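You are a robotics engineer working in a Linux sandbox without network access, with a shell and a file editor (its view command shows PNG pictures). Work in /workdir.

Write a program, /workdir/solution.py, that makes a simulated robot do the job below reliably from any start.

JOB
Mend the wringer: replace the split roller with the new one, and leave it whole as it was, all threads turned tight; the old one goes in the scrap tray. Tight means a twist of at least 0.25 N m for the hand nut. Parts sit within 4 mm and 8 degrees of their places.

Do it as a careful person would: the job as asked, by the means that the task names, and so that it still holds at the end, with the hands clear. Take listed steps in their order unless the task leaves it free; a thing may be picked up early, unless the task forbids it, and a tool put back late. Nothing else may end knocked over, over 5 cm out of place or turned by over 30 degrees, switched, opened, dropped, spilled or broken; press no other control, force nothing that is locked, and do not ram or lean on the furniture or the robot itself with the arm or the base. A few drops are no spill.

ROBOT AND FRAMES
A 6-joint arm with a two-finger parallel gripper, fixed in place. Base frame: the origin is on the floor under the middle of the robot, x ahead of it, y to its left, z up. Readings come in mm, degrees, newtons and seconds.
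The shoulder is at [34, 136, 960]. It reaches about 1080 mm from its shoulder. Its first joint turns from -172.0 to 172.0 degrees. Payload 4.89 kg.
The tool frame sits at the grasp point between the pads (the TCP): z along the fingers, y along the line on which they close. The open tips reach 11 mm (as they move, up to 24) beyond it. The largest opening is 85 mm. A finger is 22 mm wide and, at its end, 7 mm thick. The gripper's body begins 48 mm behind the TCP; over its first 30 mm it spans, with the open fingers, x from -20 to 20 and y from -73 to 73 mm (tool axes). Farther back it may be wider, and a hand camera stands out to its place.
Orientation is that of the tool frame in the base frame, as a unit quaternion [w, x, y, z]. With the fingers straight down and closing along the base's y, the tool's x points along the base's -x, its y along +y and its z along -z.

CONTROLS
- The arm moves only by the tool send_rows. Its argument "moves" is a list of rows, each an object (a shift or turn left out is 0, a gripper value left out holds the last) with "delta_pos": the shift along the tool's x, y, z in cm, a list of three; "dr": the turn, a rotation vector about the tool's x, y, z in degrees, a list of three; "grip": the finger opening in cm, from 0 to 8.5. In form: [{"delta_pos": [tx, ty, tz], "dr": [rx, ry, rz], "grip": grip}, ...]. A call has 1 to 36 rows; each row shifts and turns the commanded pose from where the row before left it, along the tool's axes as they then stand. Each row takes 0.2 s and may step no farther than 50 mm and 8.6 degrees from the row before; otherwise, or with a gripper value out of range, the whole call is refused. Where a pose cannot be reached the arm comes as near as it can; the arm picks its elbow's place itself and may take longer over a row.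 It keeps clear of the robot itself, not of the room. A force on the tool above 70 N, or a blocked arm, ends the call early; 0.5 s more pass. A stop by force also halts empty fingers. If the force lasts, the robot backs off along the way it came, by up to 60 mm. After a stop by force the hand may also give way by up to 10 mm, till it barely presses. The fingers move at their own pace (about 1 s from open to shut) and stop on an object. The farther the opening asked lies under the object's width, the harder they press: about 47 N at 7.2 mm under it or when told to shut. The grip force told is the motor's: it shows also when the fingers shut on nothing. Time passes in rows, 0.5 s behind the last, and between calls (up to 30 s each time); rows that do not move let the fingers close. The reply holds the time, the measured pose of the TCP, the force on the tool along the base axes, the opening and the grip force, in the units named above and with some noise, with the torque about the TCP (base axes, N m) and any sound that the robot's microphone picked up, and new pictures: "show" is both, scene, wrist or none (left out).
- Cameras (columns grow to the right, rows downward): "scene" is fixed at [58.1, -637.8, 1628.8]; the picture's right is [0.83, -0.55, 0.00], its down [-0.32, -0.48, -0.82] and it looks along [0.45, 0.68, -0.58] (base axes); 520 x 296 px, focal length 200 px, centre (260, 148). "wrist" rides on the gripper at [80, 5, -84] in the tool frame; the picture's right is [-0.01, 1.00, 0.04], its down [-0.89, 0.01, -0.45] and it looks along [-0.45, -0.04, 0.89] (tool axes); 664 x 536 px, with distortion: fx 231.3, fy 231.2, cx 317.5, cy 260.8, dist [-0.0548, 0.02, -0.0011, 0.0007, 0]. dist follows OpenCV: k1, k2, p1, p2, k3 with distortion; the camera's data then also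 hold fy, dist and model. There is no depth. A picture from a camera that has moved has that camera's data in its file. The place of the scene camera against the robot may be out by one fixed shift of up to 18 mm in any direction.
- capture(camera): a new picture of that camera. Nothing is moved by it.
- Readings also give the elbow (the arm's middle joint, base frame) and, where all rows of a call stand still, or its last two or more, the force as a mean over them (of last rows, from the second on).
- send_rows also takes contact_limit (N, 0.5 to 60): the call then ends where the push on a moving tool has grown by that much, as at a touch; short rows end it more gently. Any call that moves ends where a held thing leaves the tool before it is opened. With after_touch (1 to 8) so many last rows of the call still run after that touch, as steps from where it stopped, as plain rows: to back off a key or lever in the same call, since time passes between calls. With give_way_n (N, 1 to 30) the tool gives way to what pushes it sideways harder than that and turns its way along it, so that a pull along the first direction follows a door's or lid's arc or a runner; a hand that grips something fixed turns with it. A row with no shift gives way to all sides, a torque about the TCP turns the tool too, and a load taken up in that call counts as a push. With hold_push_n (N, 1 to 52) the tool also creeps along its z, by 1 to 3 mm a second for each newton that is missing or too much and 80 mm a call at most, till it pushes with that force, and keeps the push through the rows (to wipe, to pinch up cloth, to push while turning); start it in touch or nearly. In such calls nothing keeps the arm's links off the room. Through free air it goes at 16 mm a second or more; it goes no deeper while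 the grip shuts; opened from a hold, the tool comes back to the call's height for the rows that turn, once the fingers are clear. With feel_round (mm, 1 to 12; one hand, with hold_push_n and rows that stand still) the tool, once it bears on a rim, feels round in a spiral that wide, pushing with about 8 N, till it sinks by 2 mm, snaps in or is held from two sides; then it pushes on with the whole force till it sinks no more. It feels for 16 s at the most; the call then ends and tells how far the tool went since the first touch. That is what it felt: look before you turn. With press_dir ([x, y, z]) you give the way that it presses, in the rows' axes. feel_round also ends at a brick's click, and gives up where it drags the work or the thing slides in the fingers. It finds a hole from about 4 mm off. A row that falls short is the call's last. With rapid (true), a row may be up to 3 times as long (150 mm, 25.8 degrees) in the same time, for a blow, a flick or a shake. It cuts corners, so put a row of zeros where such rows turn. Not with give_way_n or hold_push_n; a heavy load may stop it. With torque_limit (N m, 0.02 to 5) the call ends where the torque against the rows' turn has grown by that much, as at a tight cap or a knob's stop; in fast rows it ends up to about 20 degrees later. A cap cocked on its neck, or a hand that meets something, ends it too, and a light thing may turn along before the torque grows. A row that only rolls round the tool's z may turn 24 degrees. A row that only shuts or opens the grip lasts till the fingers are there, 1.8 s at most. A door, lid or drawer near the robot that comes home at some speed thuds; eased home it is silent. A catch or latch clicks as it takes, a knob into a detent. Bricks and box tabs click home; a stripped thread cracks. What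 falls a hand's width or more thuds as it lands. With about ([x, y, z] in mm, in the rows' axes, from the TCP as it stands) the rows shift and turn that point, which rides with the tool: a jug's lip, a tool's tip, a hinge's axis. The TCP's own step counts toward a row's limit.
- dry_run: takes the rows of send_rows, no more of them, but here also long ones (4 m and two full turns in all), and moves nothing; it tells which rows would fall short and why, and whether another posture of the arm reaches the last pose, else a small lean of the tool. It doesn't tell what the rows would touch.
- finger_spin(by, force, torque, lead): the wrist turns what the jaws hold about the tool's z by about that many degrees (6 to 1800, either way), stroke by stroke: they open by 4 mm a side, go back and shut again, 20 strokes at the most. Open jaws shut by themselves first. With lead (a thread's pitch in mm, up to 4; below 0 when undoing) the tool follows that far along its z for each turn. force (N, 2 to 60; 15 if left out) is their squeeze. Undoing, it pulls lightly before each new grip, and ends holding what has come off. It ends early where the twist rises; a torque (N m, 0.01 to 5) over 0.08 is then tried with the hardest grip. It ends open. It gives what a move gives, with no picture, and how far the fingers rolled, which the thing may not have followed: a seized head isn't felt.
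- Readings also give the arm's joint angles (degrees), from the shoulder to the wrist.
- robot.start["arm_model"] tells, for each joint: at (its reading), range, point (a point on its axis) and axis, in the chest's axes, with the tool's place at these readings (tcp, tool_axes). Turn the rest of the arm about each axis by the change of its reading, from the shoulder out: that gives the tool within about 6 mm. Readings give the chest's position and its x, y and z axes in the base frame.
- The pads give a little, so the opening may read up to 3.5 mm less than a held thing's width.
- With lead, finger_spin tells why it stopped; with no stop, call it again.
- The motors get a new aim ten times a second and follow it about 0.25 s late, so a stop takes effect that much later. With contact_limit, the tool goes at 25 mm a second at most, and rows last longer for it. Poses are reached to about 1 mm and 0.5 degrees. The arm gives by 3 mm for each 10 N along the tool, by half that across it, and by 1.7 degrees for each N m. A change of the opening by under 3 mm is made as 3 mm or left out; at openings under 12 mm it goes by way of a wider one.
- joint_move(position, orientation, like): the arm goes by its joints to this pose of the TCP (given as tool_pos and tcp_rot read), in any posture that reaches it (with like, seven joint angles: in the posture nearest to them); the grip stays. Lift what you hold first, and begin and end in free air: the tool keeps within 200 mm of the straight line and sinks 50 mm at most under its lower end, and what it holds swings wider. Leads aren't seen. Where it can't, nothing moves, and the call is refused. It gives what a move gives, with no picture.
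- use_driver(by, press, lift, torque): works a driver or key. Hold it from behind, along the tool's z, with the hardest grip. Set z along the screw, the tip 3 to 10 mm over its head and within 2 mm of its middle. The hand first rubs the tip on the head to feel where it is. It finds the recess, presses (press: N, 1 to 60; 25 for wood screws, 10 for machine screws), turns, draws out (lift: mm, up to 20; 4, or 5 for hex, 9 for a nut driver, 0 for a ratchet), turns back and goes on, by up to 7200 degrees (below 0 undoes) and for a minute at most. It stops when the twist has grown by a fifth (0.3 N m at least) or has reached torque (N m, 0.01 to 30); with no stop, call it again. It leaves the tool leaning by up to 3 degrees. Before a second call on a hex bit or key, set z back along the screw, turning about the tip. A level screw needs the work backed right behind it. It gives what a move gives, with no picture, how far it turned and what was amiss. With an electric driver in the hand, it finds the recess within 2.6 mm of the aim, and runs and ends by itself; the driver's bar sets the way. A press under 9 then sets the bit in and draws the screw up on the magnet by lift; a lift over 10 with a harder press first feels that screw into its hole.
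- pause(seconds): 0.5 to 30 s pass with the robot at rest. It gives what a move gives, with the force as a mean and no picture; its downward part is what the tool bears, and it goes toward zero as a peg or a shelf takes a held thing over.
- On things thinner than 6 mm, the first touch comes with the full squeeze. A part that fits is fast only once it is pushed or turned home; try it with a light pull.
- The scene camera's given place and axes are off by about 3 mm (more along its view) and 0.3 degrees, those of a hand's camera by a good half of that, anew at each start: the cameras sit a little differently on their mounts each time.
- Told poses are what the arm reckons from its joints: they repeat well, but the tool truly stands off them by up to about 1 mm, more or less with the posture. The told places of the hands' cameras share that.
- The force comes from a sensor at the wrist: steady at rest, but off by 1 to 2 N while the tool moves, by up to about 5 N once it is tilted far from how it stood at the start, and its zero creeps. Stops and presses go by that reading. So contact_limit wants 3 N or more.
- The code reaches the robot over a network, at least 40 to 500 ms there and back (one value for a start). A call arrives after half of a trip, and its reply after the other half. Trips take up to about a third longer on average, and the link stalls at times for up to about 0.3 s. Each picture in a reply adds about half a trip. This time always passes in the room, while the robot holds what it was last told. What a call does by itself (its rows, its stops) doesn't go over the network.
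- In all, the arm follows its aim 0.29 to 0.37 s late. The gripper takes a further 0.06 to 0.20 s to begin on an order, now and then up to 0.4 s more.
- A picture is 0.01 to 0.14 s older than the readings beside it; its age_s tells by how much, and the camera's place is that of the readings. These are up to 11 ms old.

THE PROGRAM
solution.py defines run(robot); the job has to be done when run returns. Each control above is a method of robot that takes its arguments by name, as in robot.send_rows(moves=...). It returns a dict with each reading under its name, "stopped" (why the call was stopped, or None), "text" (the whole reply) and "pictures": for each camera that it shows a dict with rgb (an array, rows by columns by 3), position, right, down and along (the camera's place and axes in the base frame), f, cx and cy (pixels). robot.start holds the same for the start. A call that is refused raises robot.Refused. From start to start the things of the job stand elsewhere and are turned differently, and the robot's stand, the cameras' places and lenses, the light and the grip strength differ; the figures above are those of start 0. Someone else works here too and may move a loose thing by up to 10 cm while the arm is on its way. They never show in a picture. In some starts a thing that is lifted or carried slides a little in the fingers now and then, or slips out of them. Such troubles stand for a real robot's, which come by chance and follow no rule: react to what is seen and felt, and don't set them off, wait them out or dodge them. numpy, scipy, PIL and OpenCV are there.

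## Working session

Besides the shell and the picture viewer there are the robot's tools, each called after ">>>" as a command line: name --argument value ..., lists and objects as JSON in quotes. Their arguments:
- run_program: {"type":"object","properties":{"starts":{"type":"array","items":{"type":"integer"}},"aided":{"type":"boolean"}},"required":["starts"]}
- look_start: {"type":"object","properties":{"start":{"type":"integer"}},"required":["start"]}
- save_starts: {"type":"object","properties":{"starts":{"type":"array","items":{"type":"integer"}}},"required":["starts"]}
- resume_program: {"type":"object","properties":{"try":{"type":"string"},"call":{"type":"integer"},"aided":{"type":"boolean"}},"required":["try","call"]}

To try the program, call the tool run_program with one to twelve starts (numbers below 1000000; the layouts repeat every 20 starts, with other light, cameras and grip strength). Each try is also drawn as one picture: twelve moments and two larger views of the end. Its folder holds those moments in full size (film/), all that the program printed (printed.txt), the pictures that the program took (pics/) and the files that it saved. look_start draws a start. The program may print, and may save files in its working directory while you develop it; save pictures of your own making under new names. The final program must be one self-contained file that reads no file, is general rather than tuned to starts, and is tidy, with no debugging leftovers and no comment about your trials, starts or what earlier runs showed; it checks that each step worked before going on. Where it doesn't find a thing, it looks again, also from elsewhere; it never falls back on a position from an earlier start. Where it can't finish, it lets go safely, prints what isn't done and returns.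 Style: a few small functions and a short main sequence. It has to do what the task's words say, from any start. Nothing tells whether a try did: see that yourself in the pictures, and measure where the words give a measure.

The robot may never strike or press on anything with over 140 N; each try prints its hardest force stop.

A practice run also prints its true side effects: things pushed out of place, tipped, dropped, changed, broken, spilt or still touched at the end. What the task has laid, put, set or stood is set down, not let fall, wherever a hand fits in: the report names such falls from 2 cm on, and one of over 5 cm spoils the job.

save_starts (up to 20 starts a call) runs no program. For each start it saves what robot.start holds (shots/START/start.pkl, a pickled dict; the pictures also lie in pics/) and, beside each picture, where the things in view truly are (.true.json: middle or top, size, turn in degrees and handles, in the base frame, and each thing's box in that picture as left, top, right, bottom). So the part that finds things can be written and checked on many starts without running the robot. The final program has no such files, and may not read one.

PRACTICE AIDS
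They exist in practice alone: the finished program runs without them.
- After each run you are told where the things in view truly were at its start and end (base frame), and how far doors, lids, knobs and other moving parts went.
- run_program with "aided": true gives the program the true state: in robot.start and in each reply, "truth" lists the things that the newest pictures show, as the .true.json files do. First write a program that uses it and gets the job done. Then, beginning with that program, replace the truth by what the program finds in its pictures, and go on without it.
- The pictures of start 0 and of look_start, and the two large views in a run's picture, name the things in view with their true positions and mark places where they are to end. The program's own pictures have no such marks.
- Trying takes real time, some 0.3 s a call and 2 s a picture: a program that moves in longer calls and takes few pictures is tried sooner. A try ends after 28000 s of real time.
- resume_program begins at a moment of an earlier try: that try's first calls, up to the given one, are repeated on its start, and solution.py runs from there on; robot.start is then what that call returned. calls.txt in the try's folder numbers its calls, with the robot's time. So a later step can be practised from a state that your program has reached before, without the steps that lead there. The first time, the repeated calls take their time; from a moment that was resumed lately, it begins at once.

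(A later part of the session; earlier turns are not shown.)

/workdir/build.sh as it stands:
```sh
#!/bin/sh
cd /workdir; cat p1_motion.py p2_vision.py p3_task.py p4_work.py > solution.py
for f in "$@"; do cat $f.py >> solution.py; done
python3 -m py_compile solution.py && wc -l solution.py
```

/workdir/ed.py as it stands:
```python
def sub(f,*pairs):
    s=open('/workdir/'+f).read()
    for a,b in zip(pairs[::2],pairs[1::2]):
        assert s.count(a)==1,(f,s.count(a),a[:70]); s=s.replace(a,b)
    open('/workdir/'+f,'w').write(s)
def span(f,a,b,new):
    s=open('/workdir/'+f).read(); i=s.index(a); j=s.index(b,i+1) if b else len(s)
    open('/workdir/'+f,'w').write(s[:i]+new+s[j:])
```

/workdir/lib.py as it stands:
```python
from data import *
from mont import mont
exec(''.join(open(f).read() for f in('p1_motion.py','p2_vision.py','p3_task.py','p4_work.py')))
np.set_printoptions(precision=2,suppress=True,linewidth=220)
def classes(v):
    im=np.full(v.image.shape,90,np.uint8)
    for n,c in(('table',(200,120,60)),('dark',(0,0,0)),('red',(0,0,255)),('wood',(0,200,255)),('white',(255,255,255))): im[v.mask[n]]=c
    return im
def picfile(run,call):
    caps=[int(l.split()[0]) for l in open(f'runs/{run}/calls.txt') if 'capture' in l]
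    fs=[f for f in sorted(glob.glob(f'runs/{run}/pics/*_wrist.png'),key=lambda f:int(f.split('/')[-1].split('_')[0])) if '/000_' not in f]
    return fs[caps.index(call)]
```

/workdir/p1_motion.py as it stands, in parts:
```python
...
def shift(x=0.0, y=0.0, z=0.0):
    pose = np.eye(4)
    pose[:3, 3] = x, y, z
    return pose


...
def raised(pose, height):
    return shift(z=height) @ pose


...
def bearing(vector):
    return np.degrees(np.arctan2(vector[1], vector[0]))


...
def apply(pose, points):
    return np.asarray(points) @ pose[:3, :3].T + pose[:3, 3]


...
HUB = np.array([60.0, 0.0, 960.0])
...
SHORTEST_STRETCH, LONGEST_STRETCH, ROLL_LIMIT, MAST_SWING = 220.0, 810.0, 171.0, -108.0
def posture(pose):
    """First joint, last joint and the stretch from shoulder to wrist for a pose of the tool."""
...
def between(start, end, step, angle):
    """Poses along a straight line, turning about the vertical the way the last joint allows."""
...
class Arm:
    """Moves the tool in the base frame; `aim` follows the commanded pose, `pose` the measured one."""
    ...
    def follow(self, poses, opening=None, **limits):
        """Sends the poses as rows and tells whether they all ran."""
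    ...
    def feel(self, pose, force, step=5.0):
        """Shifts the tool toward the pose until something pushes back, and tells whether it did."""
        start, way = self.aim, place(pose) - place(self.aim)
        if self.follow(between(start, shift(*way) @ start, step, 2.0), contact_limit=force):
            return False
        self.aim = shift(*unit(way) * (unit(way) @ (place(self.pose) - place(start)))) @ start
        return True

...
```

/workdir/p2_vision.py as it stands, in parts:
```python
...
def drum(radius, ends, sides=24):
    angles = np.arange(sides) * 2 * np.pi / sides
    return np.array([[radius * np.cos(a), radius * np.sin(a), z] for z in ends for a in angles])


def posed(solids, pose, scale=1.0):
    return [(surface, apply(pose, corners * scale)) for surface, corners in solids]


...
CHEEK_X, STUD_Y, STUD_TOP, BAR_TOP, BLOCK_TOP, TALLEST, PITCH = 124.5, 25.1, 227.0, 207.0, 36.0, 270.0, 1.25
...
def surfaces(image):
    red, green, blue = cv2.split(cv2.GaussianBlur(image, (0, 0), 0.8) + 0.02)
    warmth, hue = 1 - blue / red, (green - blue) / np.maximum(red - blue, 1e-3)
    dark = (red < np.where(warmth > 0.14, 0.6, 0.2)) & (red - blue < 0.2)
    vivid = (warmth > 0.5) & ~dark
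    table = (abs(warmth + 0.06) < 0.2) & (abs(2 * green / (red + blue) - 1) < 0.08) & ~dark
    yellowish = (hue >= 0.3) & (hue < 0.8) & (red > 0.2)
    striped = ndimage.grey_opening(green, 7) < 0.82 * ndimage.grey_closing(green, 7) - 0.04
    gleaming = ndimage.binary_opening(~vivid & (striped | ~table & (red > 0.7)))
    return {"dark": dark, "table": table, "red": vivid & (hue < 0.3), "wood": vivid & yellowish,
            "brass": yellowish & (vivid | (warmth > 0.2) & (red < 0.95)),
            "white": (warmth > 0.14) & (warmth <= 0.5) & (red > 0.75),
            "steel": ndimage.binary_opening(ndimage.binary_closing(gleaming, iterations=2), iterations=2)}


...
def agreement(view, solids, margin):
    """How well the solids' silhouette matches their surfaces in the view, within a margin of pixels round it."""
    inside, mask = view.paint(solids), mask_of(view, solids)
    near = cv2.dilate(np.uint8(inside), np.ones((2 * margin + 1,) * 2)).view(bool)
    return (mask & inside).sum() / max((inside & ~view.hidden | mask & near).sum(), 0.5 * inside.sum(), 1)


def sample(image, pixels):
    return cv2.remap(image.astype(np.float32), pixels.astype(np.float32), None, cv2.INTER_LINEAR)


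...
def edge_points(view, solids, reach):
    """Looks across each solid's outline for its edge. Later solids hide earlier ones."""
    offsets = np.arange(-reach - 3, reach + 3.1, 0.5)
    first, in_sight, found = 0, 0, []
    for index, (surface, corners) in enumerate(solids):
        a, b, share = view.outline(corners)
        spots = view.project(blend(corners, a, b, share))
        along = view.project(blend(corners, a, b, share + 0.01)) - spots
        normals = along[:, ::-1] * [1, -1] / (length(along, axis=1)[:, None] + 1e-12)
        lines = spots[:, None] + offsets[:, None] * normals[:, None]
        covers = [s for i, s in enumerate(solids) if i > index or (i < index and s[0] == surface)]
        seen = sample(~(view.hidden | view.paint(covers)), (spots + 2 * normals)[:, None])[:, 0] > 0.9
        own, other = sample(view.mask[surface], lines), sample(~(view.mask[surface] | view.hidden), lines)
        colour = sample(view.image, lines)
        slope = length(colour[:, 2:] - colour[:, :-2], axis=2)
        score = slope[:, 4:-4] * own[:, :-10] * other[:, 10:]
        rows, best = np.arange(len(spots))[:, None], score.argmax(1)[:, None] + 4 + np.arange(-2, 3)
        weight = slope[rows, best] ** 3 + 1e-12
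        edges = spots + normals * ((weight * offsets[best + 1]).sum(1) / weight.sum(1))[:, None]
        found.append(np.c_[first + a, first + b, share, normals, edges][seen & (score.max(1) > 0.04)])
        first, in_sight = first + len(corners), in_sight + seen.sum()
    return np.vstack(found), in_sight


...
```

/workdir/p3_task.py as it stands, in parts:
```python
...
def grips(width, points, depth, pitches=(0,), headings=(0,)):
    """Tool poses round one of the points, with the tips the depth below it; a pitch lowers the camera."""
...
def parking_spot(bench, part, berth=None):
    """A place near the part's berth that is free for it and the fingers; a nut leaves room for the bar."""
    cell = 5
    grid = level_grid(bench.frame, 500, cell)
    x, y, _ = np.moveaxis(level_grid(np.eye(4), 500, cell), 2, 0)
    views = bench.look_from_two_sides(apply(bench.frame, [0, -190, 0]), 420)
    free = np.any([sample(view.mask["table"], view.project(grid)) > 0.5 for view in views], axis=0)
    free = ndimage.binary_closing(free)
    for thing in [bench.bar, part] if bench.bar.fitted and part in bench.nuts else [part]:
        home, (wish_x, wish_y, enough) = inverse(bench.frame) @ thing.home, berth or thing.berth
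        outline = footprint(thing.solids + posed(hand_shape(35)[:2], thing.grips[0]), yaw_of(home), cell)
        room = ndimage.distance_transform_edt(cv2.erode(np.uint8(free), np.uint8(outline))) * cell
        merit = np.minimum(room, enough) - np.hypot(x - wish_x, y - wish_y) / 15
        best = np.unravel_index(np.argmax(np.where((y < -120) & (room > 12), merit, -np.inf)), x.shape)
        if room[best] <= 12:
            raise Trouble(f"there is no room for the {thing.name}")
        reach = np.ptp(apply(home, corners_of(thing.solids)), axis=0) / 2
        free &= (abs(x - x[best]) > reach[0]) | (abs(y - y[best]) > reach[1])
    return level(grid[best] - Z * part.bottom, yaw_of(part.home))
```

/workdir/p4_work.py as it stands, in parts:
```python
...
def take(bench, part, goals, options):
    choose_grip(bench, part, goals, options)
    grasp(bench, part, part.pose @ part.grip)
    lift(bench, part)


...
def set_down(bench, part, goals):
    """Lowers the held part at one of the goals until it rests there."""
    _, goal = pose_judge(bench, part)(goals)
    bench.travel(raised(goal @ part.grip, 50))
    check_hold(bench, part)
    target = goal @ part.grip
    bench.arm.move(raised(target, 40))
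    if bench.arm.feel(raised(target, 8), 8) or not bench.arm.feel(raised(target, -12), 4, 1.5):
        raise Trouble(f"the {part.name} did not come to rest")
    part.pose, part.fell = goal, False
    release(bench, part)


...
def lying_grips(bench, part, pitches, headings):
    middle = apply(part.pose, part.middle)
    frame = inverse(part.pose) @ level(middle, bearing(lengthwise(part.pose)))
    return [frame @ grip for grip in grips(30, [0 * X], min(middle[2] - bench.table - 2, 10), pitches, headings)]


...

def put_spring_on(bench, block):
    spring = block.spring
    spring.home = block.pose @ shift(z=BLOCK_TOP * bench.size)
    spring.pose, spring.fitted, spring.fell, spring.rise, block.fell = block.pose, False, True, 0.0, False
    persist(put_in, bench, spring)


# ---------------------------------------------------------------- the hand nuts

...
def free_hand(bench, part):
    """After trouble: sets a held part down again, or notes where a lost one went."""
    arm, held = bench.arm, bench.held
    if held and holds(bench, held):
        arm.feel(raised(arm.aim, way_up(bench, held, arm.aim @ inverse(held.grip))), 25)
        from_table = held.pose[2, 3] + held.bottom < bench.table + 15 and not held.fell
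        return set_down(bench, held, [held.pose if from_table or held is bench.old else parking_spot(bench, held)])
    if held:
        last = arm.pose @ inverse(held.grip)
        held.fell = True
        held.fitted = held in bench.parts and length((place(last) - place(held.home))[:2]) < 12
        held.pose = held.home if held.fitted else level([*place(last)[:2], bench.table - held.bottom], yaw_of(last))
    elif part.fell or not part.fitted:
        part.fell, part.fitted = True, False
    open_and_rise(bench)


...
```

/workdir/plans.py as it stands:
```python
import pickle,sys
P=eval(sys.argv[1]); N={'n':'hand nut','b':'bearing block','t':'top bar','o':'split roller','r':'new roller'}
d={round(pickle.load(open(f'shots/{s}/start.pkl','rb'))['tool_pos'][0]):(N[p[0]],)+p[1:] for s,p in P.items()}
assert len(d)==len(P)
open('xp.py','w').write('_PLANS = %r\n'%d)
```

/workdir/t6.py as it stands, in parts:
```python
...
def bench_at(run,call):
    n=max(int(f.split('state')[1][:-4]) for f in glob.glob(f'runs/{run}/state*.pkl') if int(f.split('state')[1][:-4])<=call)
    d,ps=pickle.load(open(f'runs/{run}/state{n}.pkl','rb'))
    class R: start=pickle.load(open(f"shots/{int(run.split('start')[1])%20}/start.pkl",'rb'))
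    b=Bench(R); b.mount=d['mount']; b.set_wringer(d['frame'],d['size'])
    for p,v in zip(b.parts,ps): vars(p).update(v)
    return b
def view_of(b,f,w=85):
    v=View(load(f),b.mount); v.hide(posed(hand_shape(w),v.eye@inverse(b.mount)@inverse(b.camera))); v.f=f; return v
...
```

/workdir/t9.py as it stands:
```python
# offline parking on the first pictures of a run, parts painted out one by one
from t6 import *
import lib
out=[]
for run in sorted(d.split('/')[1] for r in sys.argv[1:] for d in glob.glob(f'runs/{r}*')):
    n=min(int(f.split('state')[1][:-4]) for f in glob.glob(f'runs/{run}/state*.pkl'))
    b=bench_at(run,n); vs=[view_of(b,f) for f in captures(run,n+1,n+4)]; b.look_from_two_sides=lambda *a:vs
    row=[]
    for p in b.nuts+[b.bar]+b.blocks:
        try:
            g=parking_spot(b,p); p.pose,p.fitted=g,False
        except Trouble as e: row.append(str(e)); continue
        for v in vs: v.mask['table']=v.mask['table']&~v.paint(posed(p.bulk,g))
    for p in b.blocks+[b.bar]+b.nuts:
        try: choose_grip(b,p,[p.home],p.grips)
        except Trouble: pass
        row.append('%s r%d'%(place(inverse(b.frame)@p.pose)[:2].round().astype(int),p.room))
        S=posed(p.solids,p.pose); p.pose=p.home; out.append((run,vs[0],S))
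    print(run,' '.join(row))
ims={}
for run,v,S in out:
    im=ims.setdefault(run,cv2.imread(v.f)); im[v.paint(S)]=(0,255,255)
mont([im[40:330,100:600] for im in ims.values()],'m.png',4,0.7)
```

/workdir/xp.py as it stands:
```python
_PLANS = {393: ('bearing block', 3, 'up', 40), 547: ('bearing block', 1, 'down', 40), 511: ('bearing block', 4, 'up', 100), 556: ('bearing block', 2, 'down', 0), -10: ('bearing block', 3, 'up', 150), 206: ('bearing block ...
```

View /workdir/m.png

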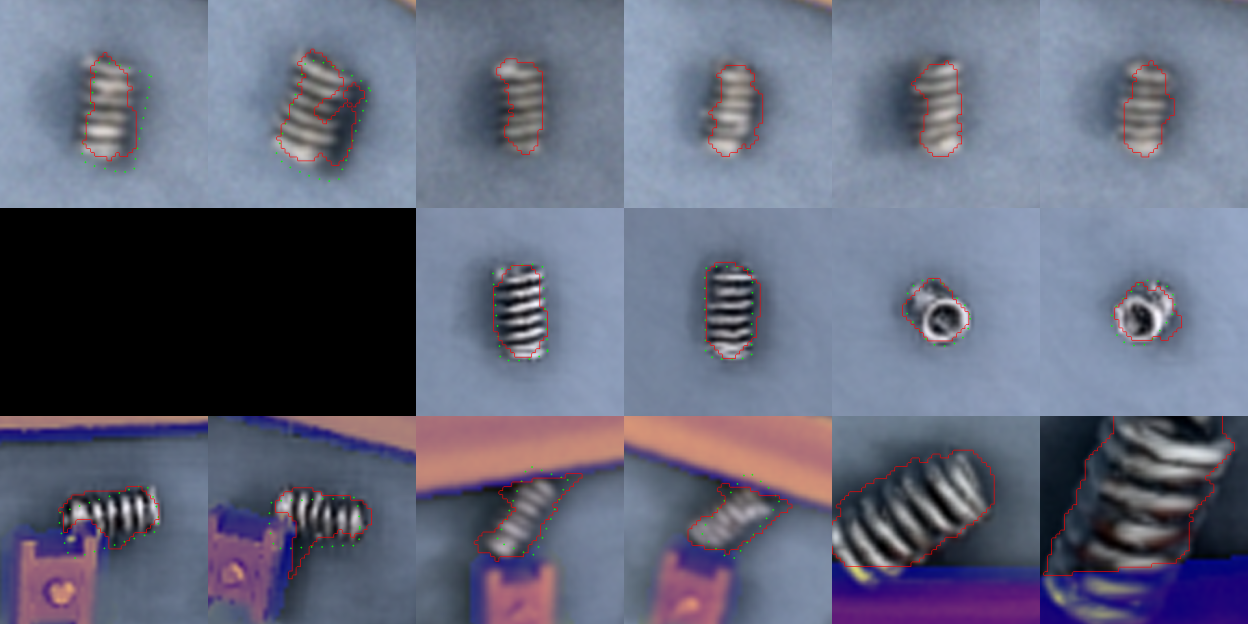

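```bash
cd /workdir && python3 - <<'E'
from ed import *
sub('p2_vision.py',"        colour = sample(view.image, lines)\n","        colour = own[..., None] if surface == \"steel\" else sample(view.image, lines)\n")
E
python3 t10.py; python3 t6.py | grep -A2 spring | cut -c1-150
```

```text
022_start12 290 right [(1.29, 0.63, 3, 0)] other way [] wrong []
022_start12 294 right [(1.08, 0.49, 4, 0)] other way [(0.94, 0.4, 7, 1)] wrong []
022_start12 306 right [(1.03, 0.45, 6, 1)] other way [(0.94, 0.38, 2, 0)] wrong []
022_start12 314 right [] other way [] wrong [(0.91, 0.43, 459, 0)]
022_start0 237 right [(1.46, 0.68, 0, 0)] other way [(1.0, 0.41, 7, 1)] wrong []
022_start0 258 right [(1.5, 0.77, 0, 1)] other way [(1.02, 0.47, 7, 0)] wrong []
022_start0 212 right [(1.48, 0.72, 2, 0)] other way [(1.19, 0.59, 7, 1)] wrong []
022_start5 237 right [(1.55, 0.8, 5, 0)] other way [] wrong []
019_start1 0 right [(1.09, 0.43, 4, 0)] other way [(0.86, 0.3, 5, 1)] wrong []
019_start4 spring
  -> (array([1.3, 1.4, 1. ]), array([1.  , 0.06, 0.  ])) 1.2s
     [((1.77, 0.89), (0, 0, 1, 0, 0)), ((1.77, 0.89), (0, 0, -1, 0, 0))]
--
019_start1 spring
  -> None 4.6s
     [((1.09, 0.43), (0, 0, 0, 1, 0)), ((1.09, 0.43), (0, 0, 0, -1, 0)), ((0.91, 0.35), (0, -10, 0, 1, 0)), ((0.91, 0.35), (0, -10, 0, -1, 0))]
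019_start1 spring
  -> (array([ 1. ,  1.1, -1. ]), array([-0.63,  0.78, -0.  ])) 1.1s
     [((1.67, 0.86), (0, 0, 1, -1, 0)), ((1.67, 0.86), (0, 0, -1, 1, 0)), ((0.87, 0.31), (0, 0, 1, 0, 0)), ((0.87, 0.31), (0, 0, -1, 0, 0))]
```

```bash
cd /workdir && cp p2_vision.py /tmp/p2.py && for variant in 1 2 3; do cp /tmp/p2.py p2_vision.py; python3 - $variant <<'E'
from ed import *
import sys
v=int(sys.argv[1])
if v==1: sub('p2_vision.py',"(striped | ~table & (red > 0.7))","(striped | ~table & (red > 0.45))")
if v==2: sub('p2_vision.py',"< 0.82 * ndimage.grey_closing(green, 7) - 0.04","< 0.87 * ndimage.grey_closing(green, 7) - 0.02")
if v==3: sub('p2_vision.py',"gleaming = ndimage.binary_opening(~vivid & (striped | ~table & (red > 0.7)))","gleaming = ~vivid & (striped | ~table & (red > 0.45))")
E
echo V$variant; python3 t10.py; done; cp /tmp/p2.py p2_vision.py
```

```text
V1
022_start12 290 right [(1.37, 0.67, 3, 0)] other way [] wrong [(0.73, 0.33, 656, 0)]
022_start12 294 right [(1.15, 0.51, 3, 0)] other way [(0.9, 0.33, 7, 1)] wrong []
022_start12 306 right [(1.07, 0.48, 7, 1)] other way [(1.04, 0.43, 2, 0)] wrong []
022_start12 314 right [] other way [] wrong [(0.91, 0.43, 459, 0)]
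022_start0 237 right [(1.46, 0.68, 0, 0)] other way [(1.0, 0.41, 7, 1)] wrong []
022_start0 258 right [(1.5, 0.77, 0, 1)] other way [(1.02, 0.47, 7, 0)] wrong []
022_start0 212 right [(1.51, 0.74, 2, 0)] other way [] wrong []
022_start5 237 right [(1.5, 0.74, 4, 0)] other way [] wrong []
019_start1 0 right [(0.98, 0.4, 5, 0)] other way [(0.79, 0.25, 5, 1)] wrong []
V2
022_start12 290 right [(1.57, 0.78, 3, 0)] other way [] wrong []
022_start12 294 right [(1.42, 0.65, 1, 0)] other way [] wrong []
022_start12 306 right [(1.39, 0.62, 1, 0)] other way [] wrong []
022_start12 314 right [] other way [] wrong [(0.91, 0.43, 459, 0)]
022_start0 237 right [(1.45, 0.64, 0, 0)] other way [] wrong []
022_start0 258 right [(1.41, 0.68, 1, 1)] other way [(1.05, 0.39, 7, 0)] wrong []
022_start0 212 right [(1.3, 0.62, 4, 0)] other way [] wrong [(0.77, 0.42, 396, 0)]
022_start5 237 right [(1.11, 0.5, 6, 0)] other way [] wrong []
019_start1 0 right [(1.1, 0.44, 1, 0)] other way [] wrong []
V3
022_start12 290 right [(1.48, 0.71, 3, 0)] other way [] wrong []
022_start12 294 right [(1.26, 0.58, 2, 0)] other way [(0.9, 0.33, 7, 1)] wrong []
022_start12 306 right [(1.28, 0.59, 3, 0)] other way [(1.05, 0.43, 7, 1)] wrong []
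022_start12 314 right [] other way [] wrong [(0.91, 0.43, 459, 0)]
022_start0 237 right [(1.61, 0.79, 0, 0)] other way [(0.87, 0.31, 6, 1)] wrong []
022_start0 258 right [(1.48, 0.74, 0, 1)] other way [(1.02, 0.47, 7, 0)] wrong []
022_start0 212 right [(1.54, 0.77, 2, 0)] other way [] wrong []
022_start5 237 right [(1.47, 0.69, 3, 0)] other way [] wrong []
019_start1 0 right [(1.16, 0.52, 2, 0)] other way [(0.91, 0.33, 6, 1)] wrong []
```

```bash
cd /workdir && python3 - <<'E'
from ed import *
sub('p2_vision.py',"gleaming = ndimage.binary_opening(~vivid & (striped | ~table & (red > 0.7)))","gleaming = ~vivid & (striped | ~table & (red > 0.45))","< 0.82 * ndimage.grey_closing(green, 7) - 0.04","< 0.83 * ndimage.grey_closing(green, 7) - 0.03")
E
python3 t10.py; python3 t7.py 021 block; python3 t6.py | grep -e '->' | cut -c1-100; python3 - <<'E'
from t6 import *
import re
for f in sorted(glob.glob('runs/02[02]_*/log.txt')):
    run=f.split('/')[1]; row=[]
    for l in open(f):
        m=re.search(r'^ *(\d+) .*recognised#\d+ bearing block \d of \d+ \[.*?\] \[(.*?)\]',l)
        if m: P=np.array(m[2].split(),float)
        if 'coverage' in l:
            call=int(l.split()[0]); b=bench_at(run,call); v=view_of(b,picfile(run,call),50)
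            row.append((l.split()[-1],round(float(agreement(v,posed([("steel", drum(7, (40, 66), 12))], shift(*P), b.size),0)),2)))
    if any(float(r[0])<.8 for r in row): print(run,row)
E
```

```text
022_start12 290 right [(1.58, 0.78, 3, 0)] other way [] wrong []
022_start12 294 right [(1.32, 0.62, 1, 0)] other way [(0.99, 0.4, 7, 1)] wrong []
022_start12 306 right [(1.35, 0.62, 1, 0)] other way [(1.09, 0.48, 7, 1)] wrong []
022_start12 314 right [] other way [] wrong [(0.91, 0.43, 459, 0)]
022_start0 237 right [(1.66, 0.83, 1, 0)] other way [] wrong []
022_start0 258 right [(1.52, 0.77, 1, 1)] other way [] wrong []
022_start0 212 right [(1.56, 0.77, 2, 0)] other way [] wrong []
022_start5 237 right [(1.36, 0.62, 2, 0)] other way [] wrong []
019_start1 0 right [(1.14, 0.49, 2, 0)] other way [(0.9, 0.3, 6, 1)] wrong []
('bearing block', 1) 26 none [] mean [-0.17 -0.18 -0.38  0.91] min [-1.7  -1.18 -4.49  0.88] max [1.08 0.94 0.04 0.94]
  -> (array([ 1.2, -1.6, -0.3]), array([-0.65, -0.68,  0.32])) 5.1s
  -> (array([-0.3,  1.1,  1.6]), array([-0.28,  0.96, -0.01])) 3.8s
  -> (array([-0.1, -0.3,  1.3]), array([0., 0., 1.])) 0.7s
  -> (array([ 1.3,  0.9, -1.3]), array([0.61, 0.7 , 0.38])) 5.1s
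  -> (array([2.1, 2.4, 1.1]), array([ 1.  , -0.06,  0.  ])) 1.2s
  -> (array([-1.2,  0.1, -1.7]), array([0.32, 0.24, 0.92])) 1.0s
  -> None 4.9s
  -> (array([ 1.3,  1.9, -0.9]), array([-0.79,  0.61, -0.  ])) 1.0s
  -> (array([ 0.9,  0.6, -1.4]), array([ 0.07,  0.06, -1.  ])) 4.1s
020_start0 [('0.00', 0.0)]
020_start1 [('1.00', 1.0), ('0.00', 0.0)]
020_start10 [('1.00', 1.0), ('0.78', 1.0)]
020_start3 [('1.00', 1.0), ('0.91', 1.0), ('0.00', 0.0)]
022_start0 [('1.00', 1.0), ('0.00', 0.0)]
022_start12 [('0.96', 1.0), ('0.81', 0.98), ('0.00', 0.0)]
022_start3 [('1.00', 1.0), ('0.84', 1.0), ('0.00', 0.0)]
022_start5 [('1.00', 1.0), ('0.00', 0.0)]
022_start8 [('1.00', 1.0), ('0.00', 0.0), ('1.00', 1.0), ('0.80', 1.0)]
```

```bash
cd /workdir && python3 - <<'E'
from ed import *
sub('p3_task.py',"""    free = ndimage.binary_closing(free)
""","""    offset = np.moveaxis(grid - HUB, 2, 0)[:2]
    handy = (y < -120) & (bearing(offset) > MAST_SWING + 20) & (abs(np.hypot(*offset) - 620) < 250)
    free = ndimage.binary_closing(free)
""","np.where((y < -120) & (room > 12), merit, -np.inf)","np.where(handy & (room > 12), merit, -np.inf)")
sub('p4_work.py',"""    return [frame @ grip for grip in grips(30, [0 * X], min(middle[2] - bench.table - 2, 10), pitches, headings)]""",
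"""    central = grips(30, [0 * X], min(middle[2] - bench.table - 2, 10), pitches, headings)
    return [frame @ grip @ shift(aside) for grip in central for aside in (0, 5, -5)]""",
"""def put_spring_on(bench, block):
    spring = block.spring
    spring.home = block.pose @ shift(z=BLOCK_TOP * bench.size)
    spring.pose, spring.fitted, spring.fell, spring.rise, block.fell = block.pose, False, True, 0.0, False
""",'''def put_spring_on(bench, block):
    """Moves a bare block clear of its spring, which may lie against it, and stands the spring on it."""
    spring, goals = block.spring, [parking_spot(bench, block, (0, -170, 45))]
    spring.pose, spring.fitted, spring.fell, spring.rise = block.pose, False, True, 0.0
    take(bench, block, goals, block.grips)
    set_down(bench, block, goals)
    spring.home = block.pose @ shift(z=BLOCK_TOP * bench.size)
''',
"from_table = held.pose[2, 3] + held.bottom < bench.table + 15 and not held.fell","from_table = apply(held.pose, held.middle)[2] < bench.table + 45",
"if bench.arm.feel(raised(target, 8), 8) or not","if bench.arm.feel(raised(target, 8 + 8 * part.fell), 8) or not")
E
cat > x3.py <<'E'

def run(robot):
    arm = Arm(robot)
    for h in (0, 25, 40, 60, 60, 60, 60):
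        if h: arm.follow(between(arm.aim, raised(arm.aim, h), 10, 8))
        robot.capture(camera="wrist"); print(h, arm.width, arm.stopped, arm.force, np.round(posture(arm.aim)))
E
./build.sh x3
```

```text
1264 solution.py
```

>>> resume_program --try "022_start1" --call 222 --aided true

```text
start 1: the program ran to its end; ended at 562 s after 13 calls; force stops 0; side effects: wring spring1 on the floor; picture: runs/023_start1/film.png
truly, at the start (base frame, mm): new roller middle [788.0, -407.0, 716.0], turned 124.0 degrees; bearing block middle [764.0, -468.0, 822.0], turned -126.0 degrees; top bar middle [700.0, -556.0, 869.0], turned -126.0 degrees; hand nut middle [746.0, -455.0, 886.0], turned -157.0 degrees; split roller middle [700.0, -556.0, 797.0], turned -126.0 degrees; wring scrap top [542.0, -889.0, 701.0], turned -140.0 degrees
truly, at the end (base frame, mm): new roller middle [701.0, -555.0, 797.0], turned 54.0 degrees; bearing block middle [636.0, -422.0, 717.0], turned -126.0 degrees; pressure spring middle [635.0, -421.0, 743.0], turned -126.0 degrees; bearing block middle [681.0, -274.0, 710.0], turned -51.0 degrees; top bar middle [501.0, -518.0, 706.0], turned -126.0 degrees; hand nut middle [686.0, -362.0, 706.0], turned 42.0 degrees; hand nut middle [517.0, -597.0, 706.0], turned -29.0 degrees; split roller middle [527.0, -896.0, 719.0], turned 130.0 degrees; wring scrap top [543.0, -890.0, 701.0], turned -140.0 degrees; roller cradle middle [858.0, -331.0, 710.0], turned -143.0 degrees; wringer crank middle [694.0, -565.0, 758.0], turned to 0.0 degrees (shut 0.0, open 360.0)
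truly, parts that move: wringer crank turns from 0 (shut) to 360 (open) degrees: 0 at the start, 0 to 0 on the way, 0 at the end
0 31.2 False [ 0.2 -1.   1.1] [-36. -13. 476.]
25 31.2 False [ 0.1 -0.5 -1. ] [-36. -13. 473.]
40 31.2 False [-0.1 -1.2 -0.7] [-36. -13. 471.]
60 0.0 stopped in row 7: the held thing left the tool; the commanded pose is now the measured one [ 0.3 -1.   0.7] [-36. -13. 475.]
60 0.0 False [-0.2 -0.8  0.3] [-36. -13. 486.]
60 0.0 False [ 0.3 -1.1  0.5] [-36. -13. 504.]
60 0.0 False [ 0.  -0.8  0.4] [-36. -13. 529.]
```

```bash
cd /workdir && python3 - <<'E'
import cv2,glob,numpy as np
fs=sorted(glob.glob('runs/023_start1/pics/*wrist.png'))[-7:-3]; print(fs)
cv2.imwrite('m.png',np.hstack([cv2.resize(cv2.imread(f)[220:480,180:460],None,fx=1.3,fy=1.3) for f in fs]))
E
```

```text
['runs/023_start1/pics/267_wrist.png', 'runs/023_start1/pics/269_wrist.png', 'runs/023_start1/pics/271_wrist.png', 'runs/023_start1/pics/273_wrist.png']
```

View /workdir/m.png

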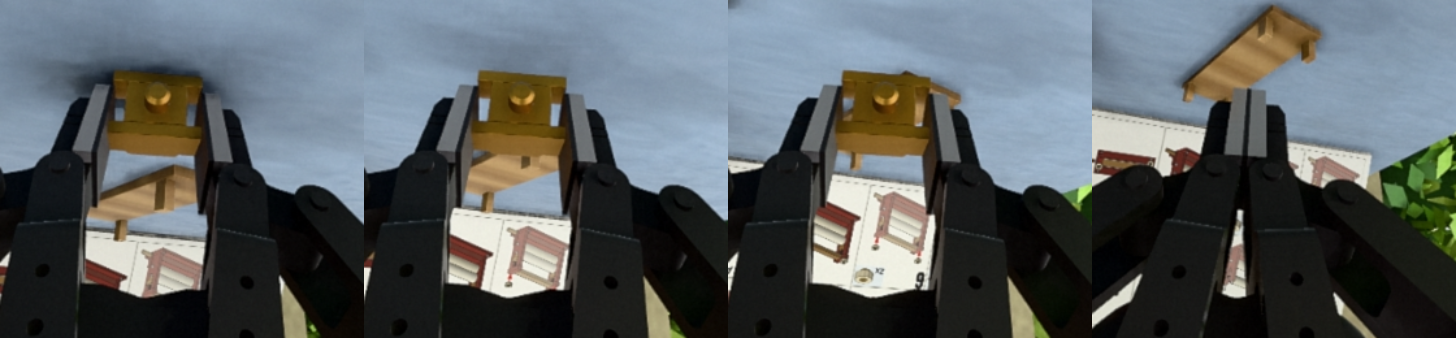

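```bash
cd /workdir && python3 plans.py "{0:('b',3,'up',40),5:('b',2,'down',0),12:('b',4,'up',10),4:('n',3,'up',150),2:('b',3,'up',60),7:('b',4,'up',30),9:('b',3,'up',1),13:('b',4,'up',80)}" && ./build.sh dbg x2 xp
```

```text
1375 solution.py
```

>>> run_program --starts '[0,5,12,4,2,7,9,13]' --aided true

```text
start 0: the program ran to its end; ended at 1129 s after 455 calls; force stops 0; side effects: wring spring1 on the floor; picture: runs/024_start0/film.png
truly, at the start (base frame, mm): new roller middle [656.0, 513.0, 806.0], turned 0.0 degrees; bearing block middle [748.0, 346.0, 920.0], turned -80.0 degrees; bearing block middle [789.0, 101.0, 920.0], turned -80.0 degrees; pressure spring middle [789.0, 101.0, 949.0], turned -80.0 degrees; top bar middle [768.0, 223.0, 975.0], turned -80.0 degrees; hand nut middle [723.0, 342.0, 995.0], turned 120.0 degrees; hand nut middle [814.0, 105.0, 993.0], turned -80.0 degrees; split roller middle [768.0, 223.0, 891.0], turned -80.0 degrees; wring scrap top [740.0, -140.0, 781.0], turned -88.0 degrees
truly, at the end (base frame, mm): new roller middle [768.0, 225.0, 891.0], turned -80.0 degrees; bearing block middle [639.0, 238.0, 799.0], turned -81.0 degrees; top bar middle [579.0, 138.0, 786.0], turned -81.0 degrees; hand nut middle [666.0, 75.0, 786.0], turned 100.0 degrees; split roller middle [743.0, -140.0, 802.0], turned 2.0 degrees; wring scrap top [741.0, -140.0, 781.0], turned -88.0 degrees; scrap tray middle [741.0, -140.0, 792.0], turned -88.0 degrees
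truly, parts that move: wringer crank turns from 0 (shut) to 360 (open) degrees: 0 at the start, 0 to 0 on the way, 0 at the end
Trouble: a move was stopped (practice drop)
Trouble: the spring was not found
Trouble: the spring was not found
Trouble: the spring was not found
Trouble: the spring was not found
Trouble: the spring was not found
Trouble: the spring was not found
Stopped, as the spring could not be dealt with. Not done: put in the bearing block, put in the bearing block, put in the top bar, put in the hand nut, put in the hand nut, tighten the hand nut, tighten the hand nut.

start 5: the program ran to its end; ended at 1483 s after 544 calls; force stops 0; side effects: none; picture: runs/024_start5/film.png
truly, at the start (base frame, mm): new roller middle [795.0, -99.0, 724.0], turned -124.0 degrees; bearing block middle [614.0, 57.0, 837.0], turned -97.0 degrees; bearing block middle [588.0, -173.0, 837.0], turned -97.0 degrees; top bar middle [601.0, -58.0, 888.0], turned -97.0 degrees; hand nut middle [591.0, 60.0, 905.0], turned -97.0 degrees; hand nut middle [611.0, -176.0, 905.0], turned -97.0 degrees; split roller middle [601.0, -58.0, 810.0], turned -97.0 degrees; wring scrap top [522.0, -358.0, 708.0], turned -67.0 degrees; wringer crank middle [600.0, -70.0, 769.0], turned to 0.0 degrees (shut 0.0, open 360.0)
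truly, at the end (base frame, mm): new roller middle [600.0, -59.0, 810.0], turned -97.0 degrees; bearing block middle [374.0, -259.0, 725.0], turned -97.0 degrees; pressure spring middle [440.0, 241.0, 712.0], turned -60.0 degrees; bearing block middle [587.0, -174.0, 837.0], turned -97.0 degrees; pressure spring middle [588.0, -173.0, 864.0], turned -97.0 degrees; top bar middle [432.0, -39.0, 713.0], turned -97.0 degrees; hand nut middle [458.0, 263.0, 720.0], turned -161.0 degrees; hand nut middle [453.0, -237.0, 713.0], turned 96.0 degrees; split roller middle [520.0, -343.0, 728.0], turned 23.0 degrees; wring scrap top [522.0, -358.0, 708.0], turned -67.0 degrees; wringer crank middle [600.0, -70.0, 769.0], turned to 0.0 degrees (shut 0.0, open 360.0)
truly, parts that move: wringer crank turns from 0 (shut) to 360 (open) degrees: 0 at the start, 0 to 0 on the way, 0 at the end
Trouble: a move was stopped (practice drop)
Trouble: the bearing block is no longer where it was seen
Trouble: the hand can't get at the spring
Trouble: the spring was not found
Trouble: the spring was not found
Trouble: the spring was not found
Trouble: the spring was not found
Trouble: the spring was not found
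Stopped, as the spring could not be dealt with. Not done: put in the bearing block, put in the top bar, put in the hand nut, put in the hand nut, tighten the hand nut, tighten the hand nut.

start 12: the program ran to its end; ended at 1342 s after 518 calls; force stops 0; side effects: none; picture: runs/024_start12/film.png
truly, at the start (base frame, mm): new roller middle [736.0, -212.0, 792.0], turned -57.0 degrees; bearing block middle [706.0, -290.0, 910.0], turned -128.0 degrees; pressure spring middle [706.0, -290.0, 938.0], turned -128.0 degrees; bearing block middle [558.0, -479.0, 910.0], turned -128.0 degrees; pressure spring middle [558.0, -479.0, 938.0], turned -128.0 degrees; top bar middle [632.0, -384.0, 963.0], turned -128.0 degrees; hand nut middle [687.0, -275.0, 982.0], turned 36.0 degrees; hand nut middle [577.0, -494.0, 981.0], turned -128.0 degrees; split roller middle [632.0, -384.0, 882.0], turned -128.0 degrees; wring scrap top [426.0, -658.0, 776.0], turned -150.0 degrees
truly, at the end (base frame, mm): new roller middle [631.0, -386.0, 882.0], turned -128.0 degrees; bearing block middle [707.0, -290.0, 910.0], turned 52.0 degrees; pressure spring middle [708.0, -290.0, 938.0], turned -175.0 degrees; bearing block middle [557.0, -479.0, 910.0], turned -128.0 degrees; pressure spring middle [557.0, -479.0, 938.0], turned -128.0 degrees; top bar middle [633.0, -384.0, 963.0], turned -128.0 degrees; hand nut middle [687.0, -275.0, 981.0], turned 36.0 degrees; split roller middle [418.0, -670.0, 796.0], turned -60.0 degrees; wring scrap top [426.0, -659.0, 776.0], turned -150.0 degrees; wringer crank middle [625.0, -394.0, 839.0], turned to 0.0 degrees (shut 0.0, open 360.0)
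truly, parts that move: wringer crank turns from 0 (shut) to 360 (open) degrees: 0 at the start, 0 to 0 on the way, 0 at the end
Trouble: a move was stopped (practice drop)
Trouble: the bearing block is no longer where it was seen
The wringer is mended.

start 4: the program ran to its end; ended at 1078 s after 410 calls; force stops 0; side effects: none; picture: runs/024_start4/film.png
truly, at the start (base frame, mm): new roller middle [502.0, -469.0, 791.0], turned 38.0 degrees; bearing block middle [704.0, -430.0, 913.0], turned -134.0 degrees; pressure spring middle [704.0, -430.0, 942.0], turned -134.0 degrees; bearing block middle [532.0, -609.0, 913.0], turned -134.0 degrees; pressure spring middle [532.0, -609.0, 942.0], turned -134.0 degrees; top bar middle [618.0, -520.0, 967.0], turned -134.0 degrees; hand nut middle [686.0, -413.0, 987.0], turned -103.0 degrees; hand nut middle [550.0, -627.0, 986.0], turned -134.0 degrees; split roller middle [618.0, -520.0, 884.0], turned -134.0 degrees; wring scrap top [403.0, -843.0, 775.0], turned -146.0 degrees
truly, at the end (base frame, mm): new roller middle [617.0, -520.0, 884.0], turned 46.0 degrees; bearing block middle [704.0, -430.0, 913.0], turned -133.0 degrees; bearing block middle [532.0, -610.0, 913.0], turned -134.0 degrees; top bar middle [618.0, -521.0, 967.0], turned -134.0 degrees; hand nut middle [686.0, -413.0, 986.0], turned 123.0 degrees; hand nut middle [550.0, -627.0, 986.0], turned 118.0 degrees; split roller middle [401.0, -836.0, 795.0], turned 124.0 degrees; wring scrap top [403.0, -843.0, 775.0], turned -146.0 degrees; wringer crank middle [609.0, -529.0, 840.0], turned to 0.0 degrees (shut 0.0, open 360.0)
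truly, parts that move: wringer crank turns from 0 (shut) to 360 (open) degrees: 0 at the start, 0 to 0 on the way, 0 at the end
Trouble: a move was stopped (practice drop)
The wringer is mended.

start 2: the program ran to its end; ended at 1238 s after 490 calls; force stops 0; side effects: none; picture: runs/024_start2/film.png
truly, at the start (base frame, mm): new roller middle [760.0, -306.0, 820.0], turned -54.0 degrees; bearing block middle [691.0, -426.0, 938.0], turned -139.0 degrees; pressure spring middle [691.0, -426.0, 969.0], turned -139.0 degrees; bearing block middle [497.0, -598.0, 938.0], turned -139.0 degrees; top bar middle [594.0, -512.0, 995.0], turned -139.0 degrees; hand nut middle [674.0, -407.0, 1015.0], turned 16.0 degrees; hand nut middle [514.0, -617.0, 1016.0], turned -132.0 degrees; split roller middle [594.0, -512.0, 909.0], turned -139.0 degrees; wring scrap top [291.0, -864.0, 794.0], turned -111.0 degrees
truly, at the end (base frame, mm): new roller middle [593.0, -513.0, 908.0], turned -138.0 degrees; bearing block middle [691.0, -426.0, 938.0], turned -138.0 degrees; bearing block middle [496.0, -598.0, 938.0], turned -139.0 degrees; top bar middle [595.0, -512.0, 995.0], turned -138.0 degrees; hand nut middle [674.0, -407.0, 1015.0], turned 116.0 degrees; hand nut middle [514.0, -617.0, 1015.0], turned 36.0 degrees; split roller middle [300.0, -859.0, 816.0], turned -21.0 degrees; wring scrap top [291.0, -865.0, 794.0], turned -111.0 degrees; wringer crank middle [584.0, -521.0, 862.0], turned to 0.0 degrees (shut 0.0, open 360.0)
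truly, parts that move: wringer crank turns from 0 (shut) to 360 (open) degrees: 0 at the start, 0 to 0 on the way, 0 at the end
Trouble: a move was stopped (practice drop)
The wringer is mended.

start 7: the program ran to its end; ended at 629 s after 264 calls; force stops 0; side effects: none; picture: runs/024_start7/film.png
truly, at the start (base frame, mm): new roller middle [677.0, -405.0, 805.0], turned -67.0 degrees; bearing block middle [418.0, -674.0, 933.0], turned -146.0 degrees; pressure spring middle [418.0, -674.0, 964.0], turned -146.0 degrees; top bar middle [527.0, -601.0, 991.0], turned -146.0 degrees; hand nut middle [621.0, -507.0, 1013.0], turned 132.0 degrees; hand nut middle [432.0, -696.0, 1011.0], turned -24.0 degrees; split roller middle [527.0, -601.0, 903.0], turned -146.0 degrees; wring scrap top [203.0, -816.0, 787.0], turned -163.0 degrees
truly, at the end (base frame, mm): new roller middle [643.0, -323.0, 805.0], turned -67.0 degrees; bearing block middle [493.0, -469.0, 807.0], turned -146.0 degrees; pressure spring middle [494.0, -469.0, 838.0], turned -146.0 degrees; bearing block middle [417.0, -518.0, 807.0], turned -146.0 degrees; pressure spring middle [417.0, -517.0, 838.0], turned -146.0 degrees; top bar middle [405.0, -421.0, 792.0], turned -146.0 degrees; hand nut middle [565.0, -425.0, 793.0], turned -40.0 degrees; hand nut middle [349.0, -570.0, 793.0], turned 135.0 degrees; split roller middle [205.0, -819.0, 809.0], turned -73.0 degrees; wring scrap top [203.0, -816.0, 787.0], turned -163.0 degrees; wringer crank middle [516.0, -609.0, 856.0], turned to -1.2 degrees (shut 0.0, open 360.0); roller cradle middle [831.0, -363.0, 798.0], turned 169.0 degrees
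truly, parts that move: wringer crank turns from 0 (shut) to 360 (open) degrees: 0 at the start, -1.2 to 0 on the way, -1.2 at the end
Trouble: the new roller did not go into its place
Trouble: the new roller did not come to rest
Trouble: the new roller did not come to rest
Trouble: the new roller did not come to rest
Trouble: the new roller did not come to rest
Trouble: the new roller did not come to rest
Stopped, as the new roller could not be dealt with. Not done: put in the new roller, put in the bearing block, put in the bearing block, put in the top bar, put in the hand nut, put in the hand nut, tighten the hand nut, tighten the hand nut.

start 9: the program ran to its end; ended at 1832 s after 652 calls; force stops 0; side effects: none; picture: runs/024_start9/film.png
truly, at the start (base frame, mm): new roller middle [624.0, -305.0, 811.0], turned -55.0 degrees; bearing block middle [582.0, -462.0, 932.0], turned -133.0 degrees; pressure spring middle [582.0, -462.0, 961.0], turned -133.0 degrees; bearing block middle [412.0, -642.0, 932.0], turned -133.0 degrees; pressure spring middle [412.0, -642.0, 961.0], turned -133.0 degrees; top bar middle [497.0, -552.0, 986.0], turned -133.0 degrees; hand nut middle [430.0, -659.0, 1005.0], turned 86.0 degrees; split roller middle [497.0, -552.0, 903.0], turned -133.0 degrees; wring scrap top [292.0, -864.0, 794.0], turned -134.0 degrees
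truly, at the end (base frame, mm): new roller middle [498.0, -551.0, 903.0], turned -133.0 degrees; bearing block middle [256.0, -538.0, 812.0], turned -133.0 degrees; bearing block middle [415.0, -455.0, 812.0], turned -133.0 degrees; top bar middle [390.0, -376.0, 799.0], turned -134.0 degrees; hand nut middle [495.0, -372.0, 799.0], turned 65.0 degrees; hand nut middle [272.0, -609.0, 799.0], turned -80.0 degrees; split roller middle [292.0, -860.0, 814.0], turned -44.0 degrees; wring scrap top [292.0, -864.0, 794.0], turned -134.0 degrees; scrap tray middle [292.0, -864.0, 805.0], turned -134.0 degrees
truly, parts that move: wringer crank turns from 0 (shut) to 360 (open) degrees: 0 at the start, 0 to 0 on the way, 0 at the end
Trouble: the bearing block did not come up
Trouble: a move was stopped (practice drop)
Trouble: a move was stopped (stopped in row 5: the held thing left the tool; the commanded pose is now the measured one)
Trouble: the spring was not found
Trouble: the spring was not found
Trouble: the spring was not found
Trouble: the spring was not found
Trouble: the spring was not found
Trouble: the spring was not found
Stopped, as the spring could not be dealt with. Not done: put in the bearing block, put in the bearing block, put in the top bar, put in the hand nut, put in the hand nut, tighten the hand nut, tighten the hand nut.

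start 13: the program ran to its end; ended at 1429 s after 510 calls; force stops 0; side effects: none; picture: runs/024_start13/film.png
truly, at the start (base frame, mm): new roller middle [875.0, -148.0, 822.0], turned -26.0 degrees; bearing block middle [616.0, -530.0, 945.0], turned -128.0 degrees; pressure spring middle [616.0, -530.0, 977.0], turned -128.0 degrees; top bar middle [699.0, -424.0, 1004.0], turned -128.0 degrees; hand nut middle [761.0, -301.0, 1024.0], turned -128.0 degrees; hand nut middle [637.0, -546.0, 1024.0], turned -128.0 degrees; split roller middle [699.0, -424.0, 914.0], turned -128.0 degrees; wring scrap top [559.0, -716.0, 795.0], turned -136.0 degrees
truly, at the end (base frame, mm): new roller middle [698.0, -425.0, 914.0], turned -128.0 degrees; bearing block middle [783.0, -318.0, 945.0], turned -128.0 degrees; bearing block middle [616.0, -531.0, 945.0], turned -128.0 degrees; top bar middle [699.0, -424.0, 1004.0], turned -128.0 degrees; hand nut middle [761.0, -301.0, 1024.0], turned -179.0 degrees; hand nut middle [637.0, -546.0, 1024.0], turned -132.0 degrees; split roller middle [563.0, -718.0, 818.0], turned -46.0 degrees; wring scrap top [559.0, -716.0, 795.0], turned -136.0 degrees; wringer crank middle [691.0, -434.0, 866.0], turned to 0.0 degrees (shut 0.0, open 360.0)
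truly, parts that move: wringer crank turns from 0 (shut) to 360 (open) degrees: 0 at the start, 0 to 0 on the way, 0 at the end
Trouble: a move was stopped (practice drop)
The wringer is mended.
```

```bash
cd /workdir && . ./sh.rc; show 024_start7 158 262 | head -44; ls runs/024_start7/f1[6-9]*
```

```text
 158 420 feel (4, 1.5) True [ 0.3 -0.9 12.1] [ 0.2 0.4 -2.3] w 43.5
 164 430 recognised#13 split roller 2 of 1 [1.93 1. ] [ 205. -818. 810.] [0. 0 1.] split roller err [0.4 1. 1.2] yaw -0.3
 168 437 recognised#14 scrap tray 2 of 1 [1.87 0.92] [ 203. -814. 788.] [0. 0 1.] scrap tray err [ 0.2 1.7 -10.6] yaw -0.4
 172 445 recognised#15 new roller 2 of 1 [1.91 0.98] [ 677. -404. 805.] [0. 0 1.] new roller err [-0.1 0.8 0.4] yaw 0.5
 172 445 grip [ 0 0. 9.5 0 0 0. ] tool z [ 0 0. -1.] [-44. 23. 633.] room 11
 174 454 recognised#16 new roller 1 of 1 [1.93 0.96] [ 676. -404. 805.] [0. 0 1.] new roller err [-0.8 0.6 0.5] yaw 0.4
 174 454 grip [ 0 0. 9.5 0 0 0. ] tool z [ 0 0. -1.] [-44. 23. 632.] room 11
 176 462 feel (8,) False [-0.4 0.2 -0.2] [0.5 0.2 0.1] w 59.8
 179 468 feel (25,) False [-0.1 -0.5 -0.4] [ 0.4 0.3 -4.4] w 44.5
 179 468 > lower_in new roller
 181 473 held#17 [ 0 0.7 -0.8 0 9. 0.6] q0.88 new roller err [-65.2 -43.3 13.7] yaw -0.4
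 184 489 feel (12, 2.5) True [-1.4 -0.9 11.2] [ 0.9 -0.7 -0.5] w 43.2
 187 494 feel (12, 2.5) True [-0.9 -0.5 11.8] [ 0 -0.6 -1.8] w 43.2
 190 499 feel (12, 2.5) True [-0.6 -0.2 11.2] [ 0 -0.5 -1.9] w 43.2
 193 504 feel (12, 2.5) True [-0.1 -0.4 12. ] [-1.1 -0.8 -0.9] w 43.2
 196 509 feel (12, 2.5) True [-0.7 -0.3 11.4] [-0.5 0.1 -2. ] w 43.2
 199 514 feel (12, 2.5) True [ 0.2 -1.1 11.9] [ 0.7 -1.7 -2. ] w 43.2
 202 519 feel (12, 2.5) True [-0.9 0.3 11.3] [-1.4 0.4 -1.6] w 43.2
 205 524 feel (12, 2.5) True [0 -0.4 11.3] [ 0.4 -0.4 -2. ] w 43.2
 208 529 feel (12, 2.5) True [-1.4 -0.1 11.8] [-3.1 1.8 -1.5] w 43.2
 211 534 feel (12, 2.5) True [-1.3 -0.7 12.1] [-1.5 0.8 -1.1] w 43.2
 214 539 feel (12, 2.5) True [-0.2 -0.3 11.1] [-0.6 0.2 -2.3] w 43.2
 217 544 feel (12, 2.5) True [-0.2 -1.2 11.1] [ 0.9 -1.3 -1.6] w 43.2
 220 550 feel (12, 2.5) True [-0.3 -0.2 11.5] [-0.1 -0.2 -2.6] w 43.2
 223 554 feel (12, 2.5) True [ 0 -0.9 12. ] [ 0.9 -1. -1.6] w 43.2
 226 560 feel (12, 2.5) True [-0.7 -0.5 11.2] [-0.5 0.6 -2.4] w 43.2
 229 565 feel (12, 2.5) True [-0.6 -0.2 10.8] [ 0.8 -0.2 -1.7] w 43.2
 232 570 feel (12, 2.5) True [-1.3 -0.7 12.3] [-2.4 0.1 -1.6] w 43.2
 233 571 TROUBLE lower_in the new roller did not go into its place
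 234 577 feel (25,) False [-0.1 0.7 -0.1] [ 0 -0.1 -4. ] w 43.2
 234 577 > set_down new roller
 236 582 held#18 [ 0 0 0 0 0 -0.] q0.00 new roller err [ 25.5 -61.5 -42.9] yaw 0.4
 236 582 held#19 [ 0.3 -0.1 -5.2 0 -1.3 0.1] q0.02 new roller err [ 25.1 -60. -55.9] yaw 0.4
 236 582 held#20 [0 0 0. 0 0 -0.] q0.00 new roller err [ 21.6 -52.4 -41.3] yaw 0.4
 236 582 held#21 [0 0 -0.2 0 0 0 ] q0.00 new roller err [ 29.3 -70.6 -44.5] yaw 0.3
 236 582 held#22 [ 0 0. 0 0 0 -0.] q0.00 new roller err [ 25.9 -62.6 -35. ] yaw 0.4
 238 587 feel (8,) True [ 0.3 -0.2 9. ] [-0.4 -0.1 -1.2] w 43.2
 238 587 TROUBLE set_down the new roller did not come to rest
 238 587 TROUBLE free_hand the new roller did not come to rest
 239 589 feel (25,) False [ 0.5 0 -0.8] [-0.2 0.1 -4.5] w 43.2
 239 589 > set_down new roller
 241 590 held#23 [ 0 0 0 0. 0 -0.] q0.00 new roller err [ 26.9 -63.4 -38.4] yaw 0.4
 241 590 held#24 [ 0.3 0.1 -5.8 0 -1.6 0 ] q0.03 new roller err [ 26.2 -62. -52.2] yaw 0.3
 241 590 held#25 [ 0 0. 0 0 0. -0.] q0.00 new roller err [ 23.1 -54.3 -36.9] yaw 0.4
runs/024_start7/f164_13.jpg
runs/024_start7/f168_14.jpg
runs/024_start7/f172_15.jpg
runs/024_start7/f174_16.jpg
runs/024_start7/f181_17.jpg
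```

```bash
cd /workdir && grep -e "^ 17[5-9]" runs/024_start7/log.txt | cut -c1-120; python3 - <<'E'
from t6 import *
ims=[cv2.imread(f) for f in ('runs/024_start7/f174_16.jpg',picfile('024_start7',177),'runs/024_start7/f181_17.jpg','runs/024_start7/f236_18.jpg')]
cv2.imwrite('m.png',cv2.resize(np.vstack([np.hstack(ims[:2]),np.hstack(ims[2:])]),None,fx=.8,fy=.8))
E
```

```text
 176  462   feel (8,) False [-0.4  0.2 -0.2] [0.5 0.2 0.1] w 59.8
 177  462   agreement 0.72
 177  462   agreement 0.68
 177  462   agreement 0.72
 179  468   feel (25,) False [-0.1 -0.5 -0.4] [ 0.4  0.3 -4.4] w 44.5
 179  468   > lower_in new roller
```

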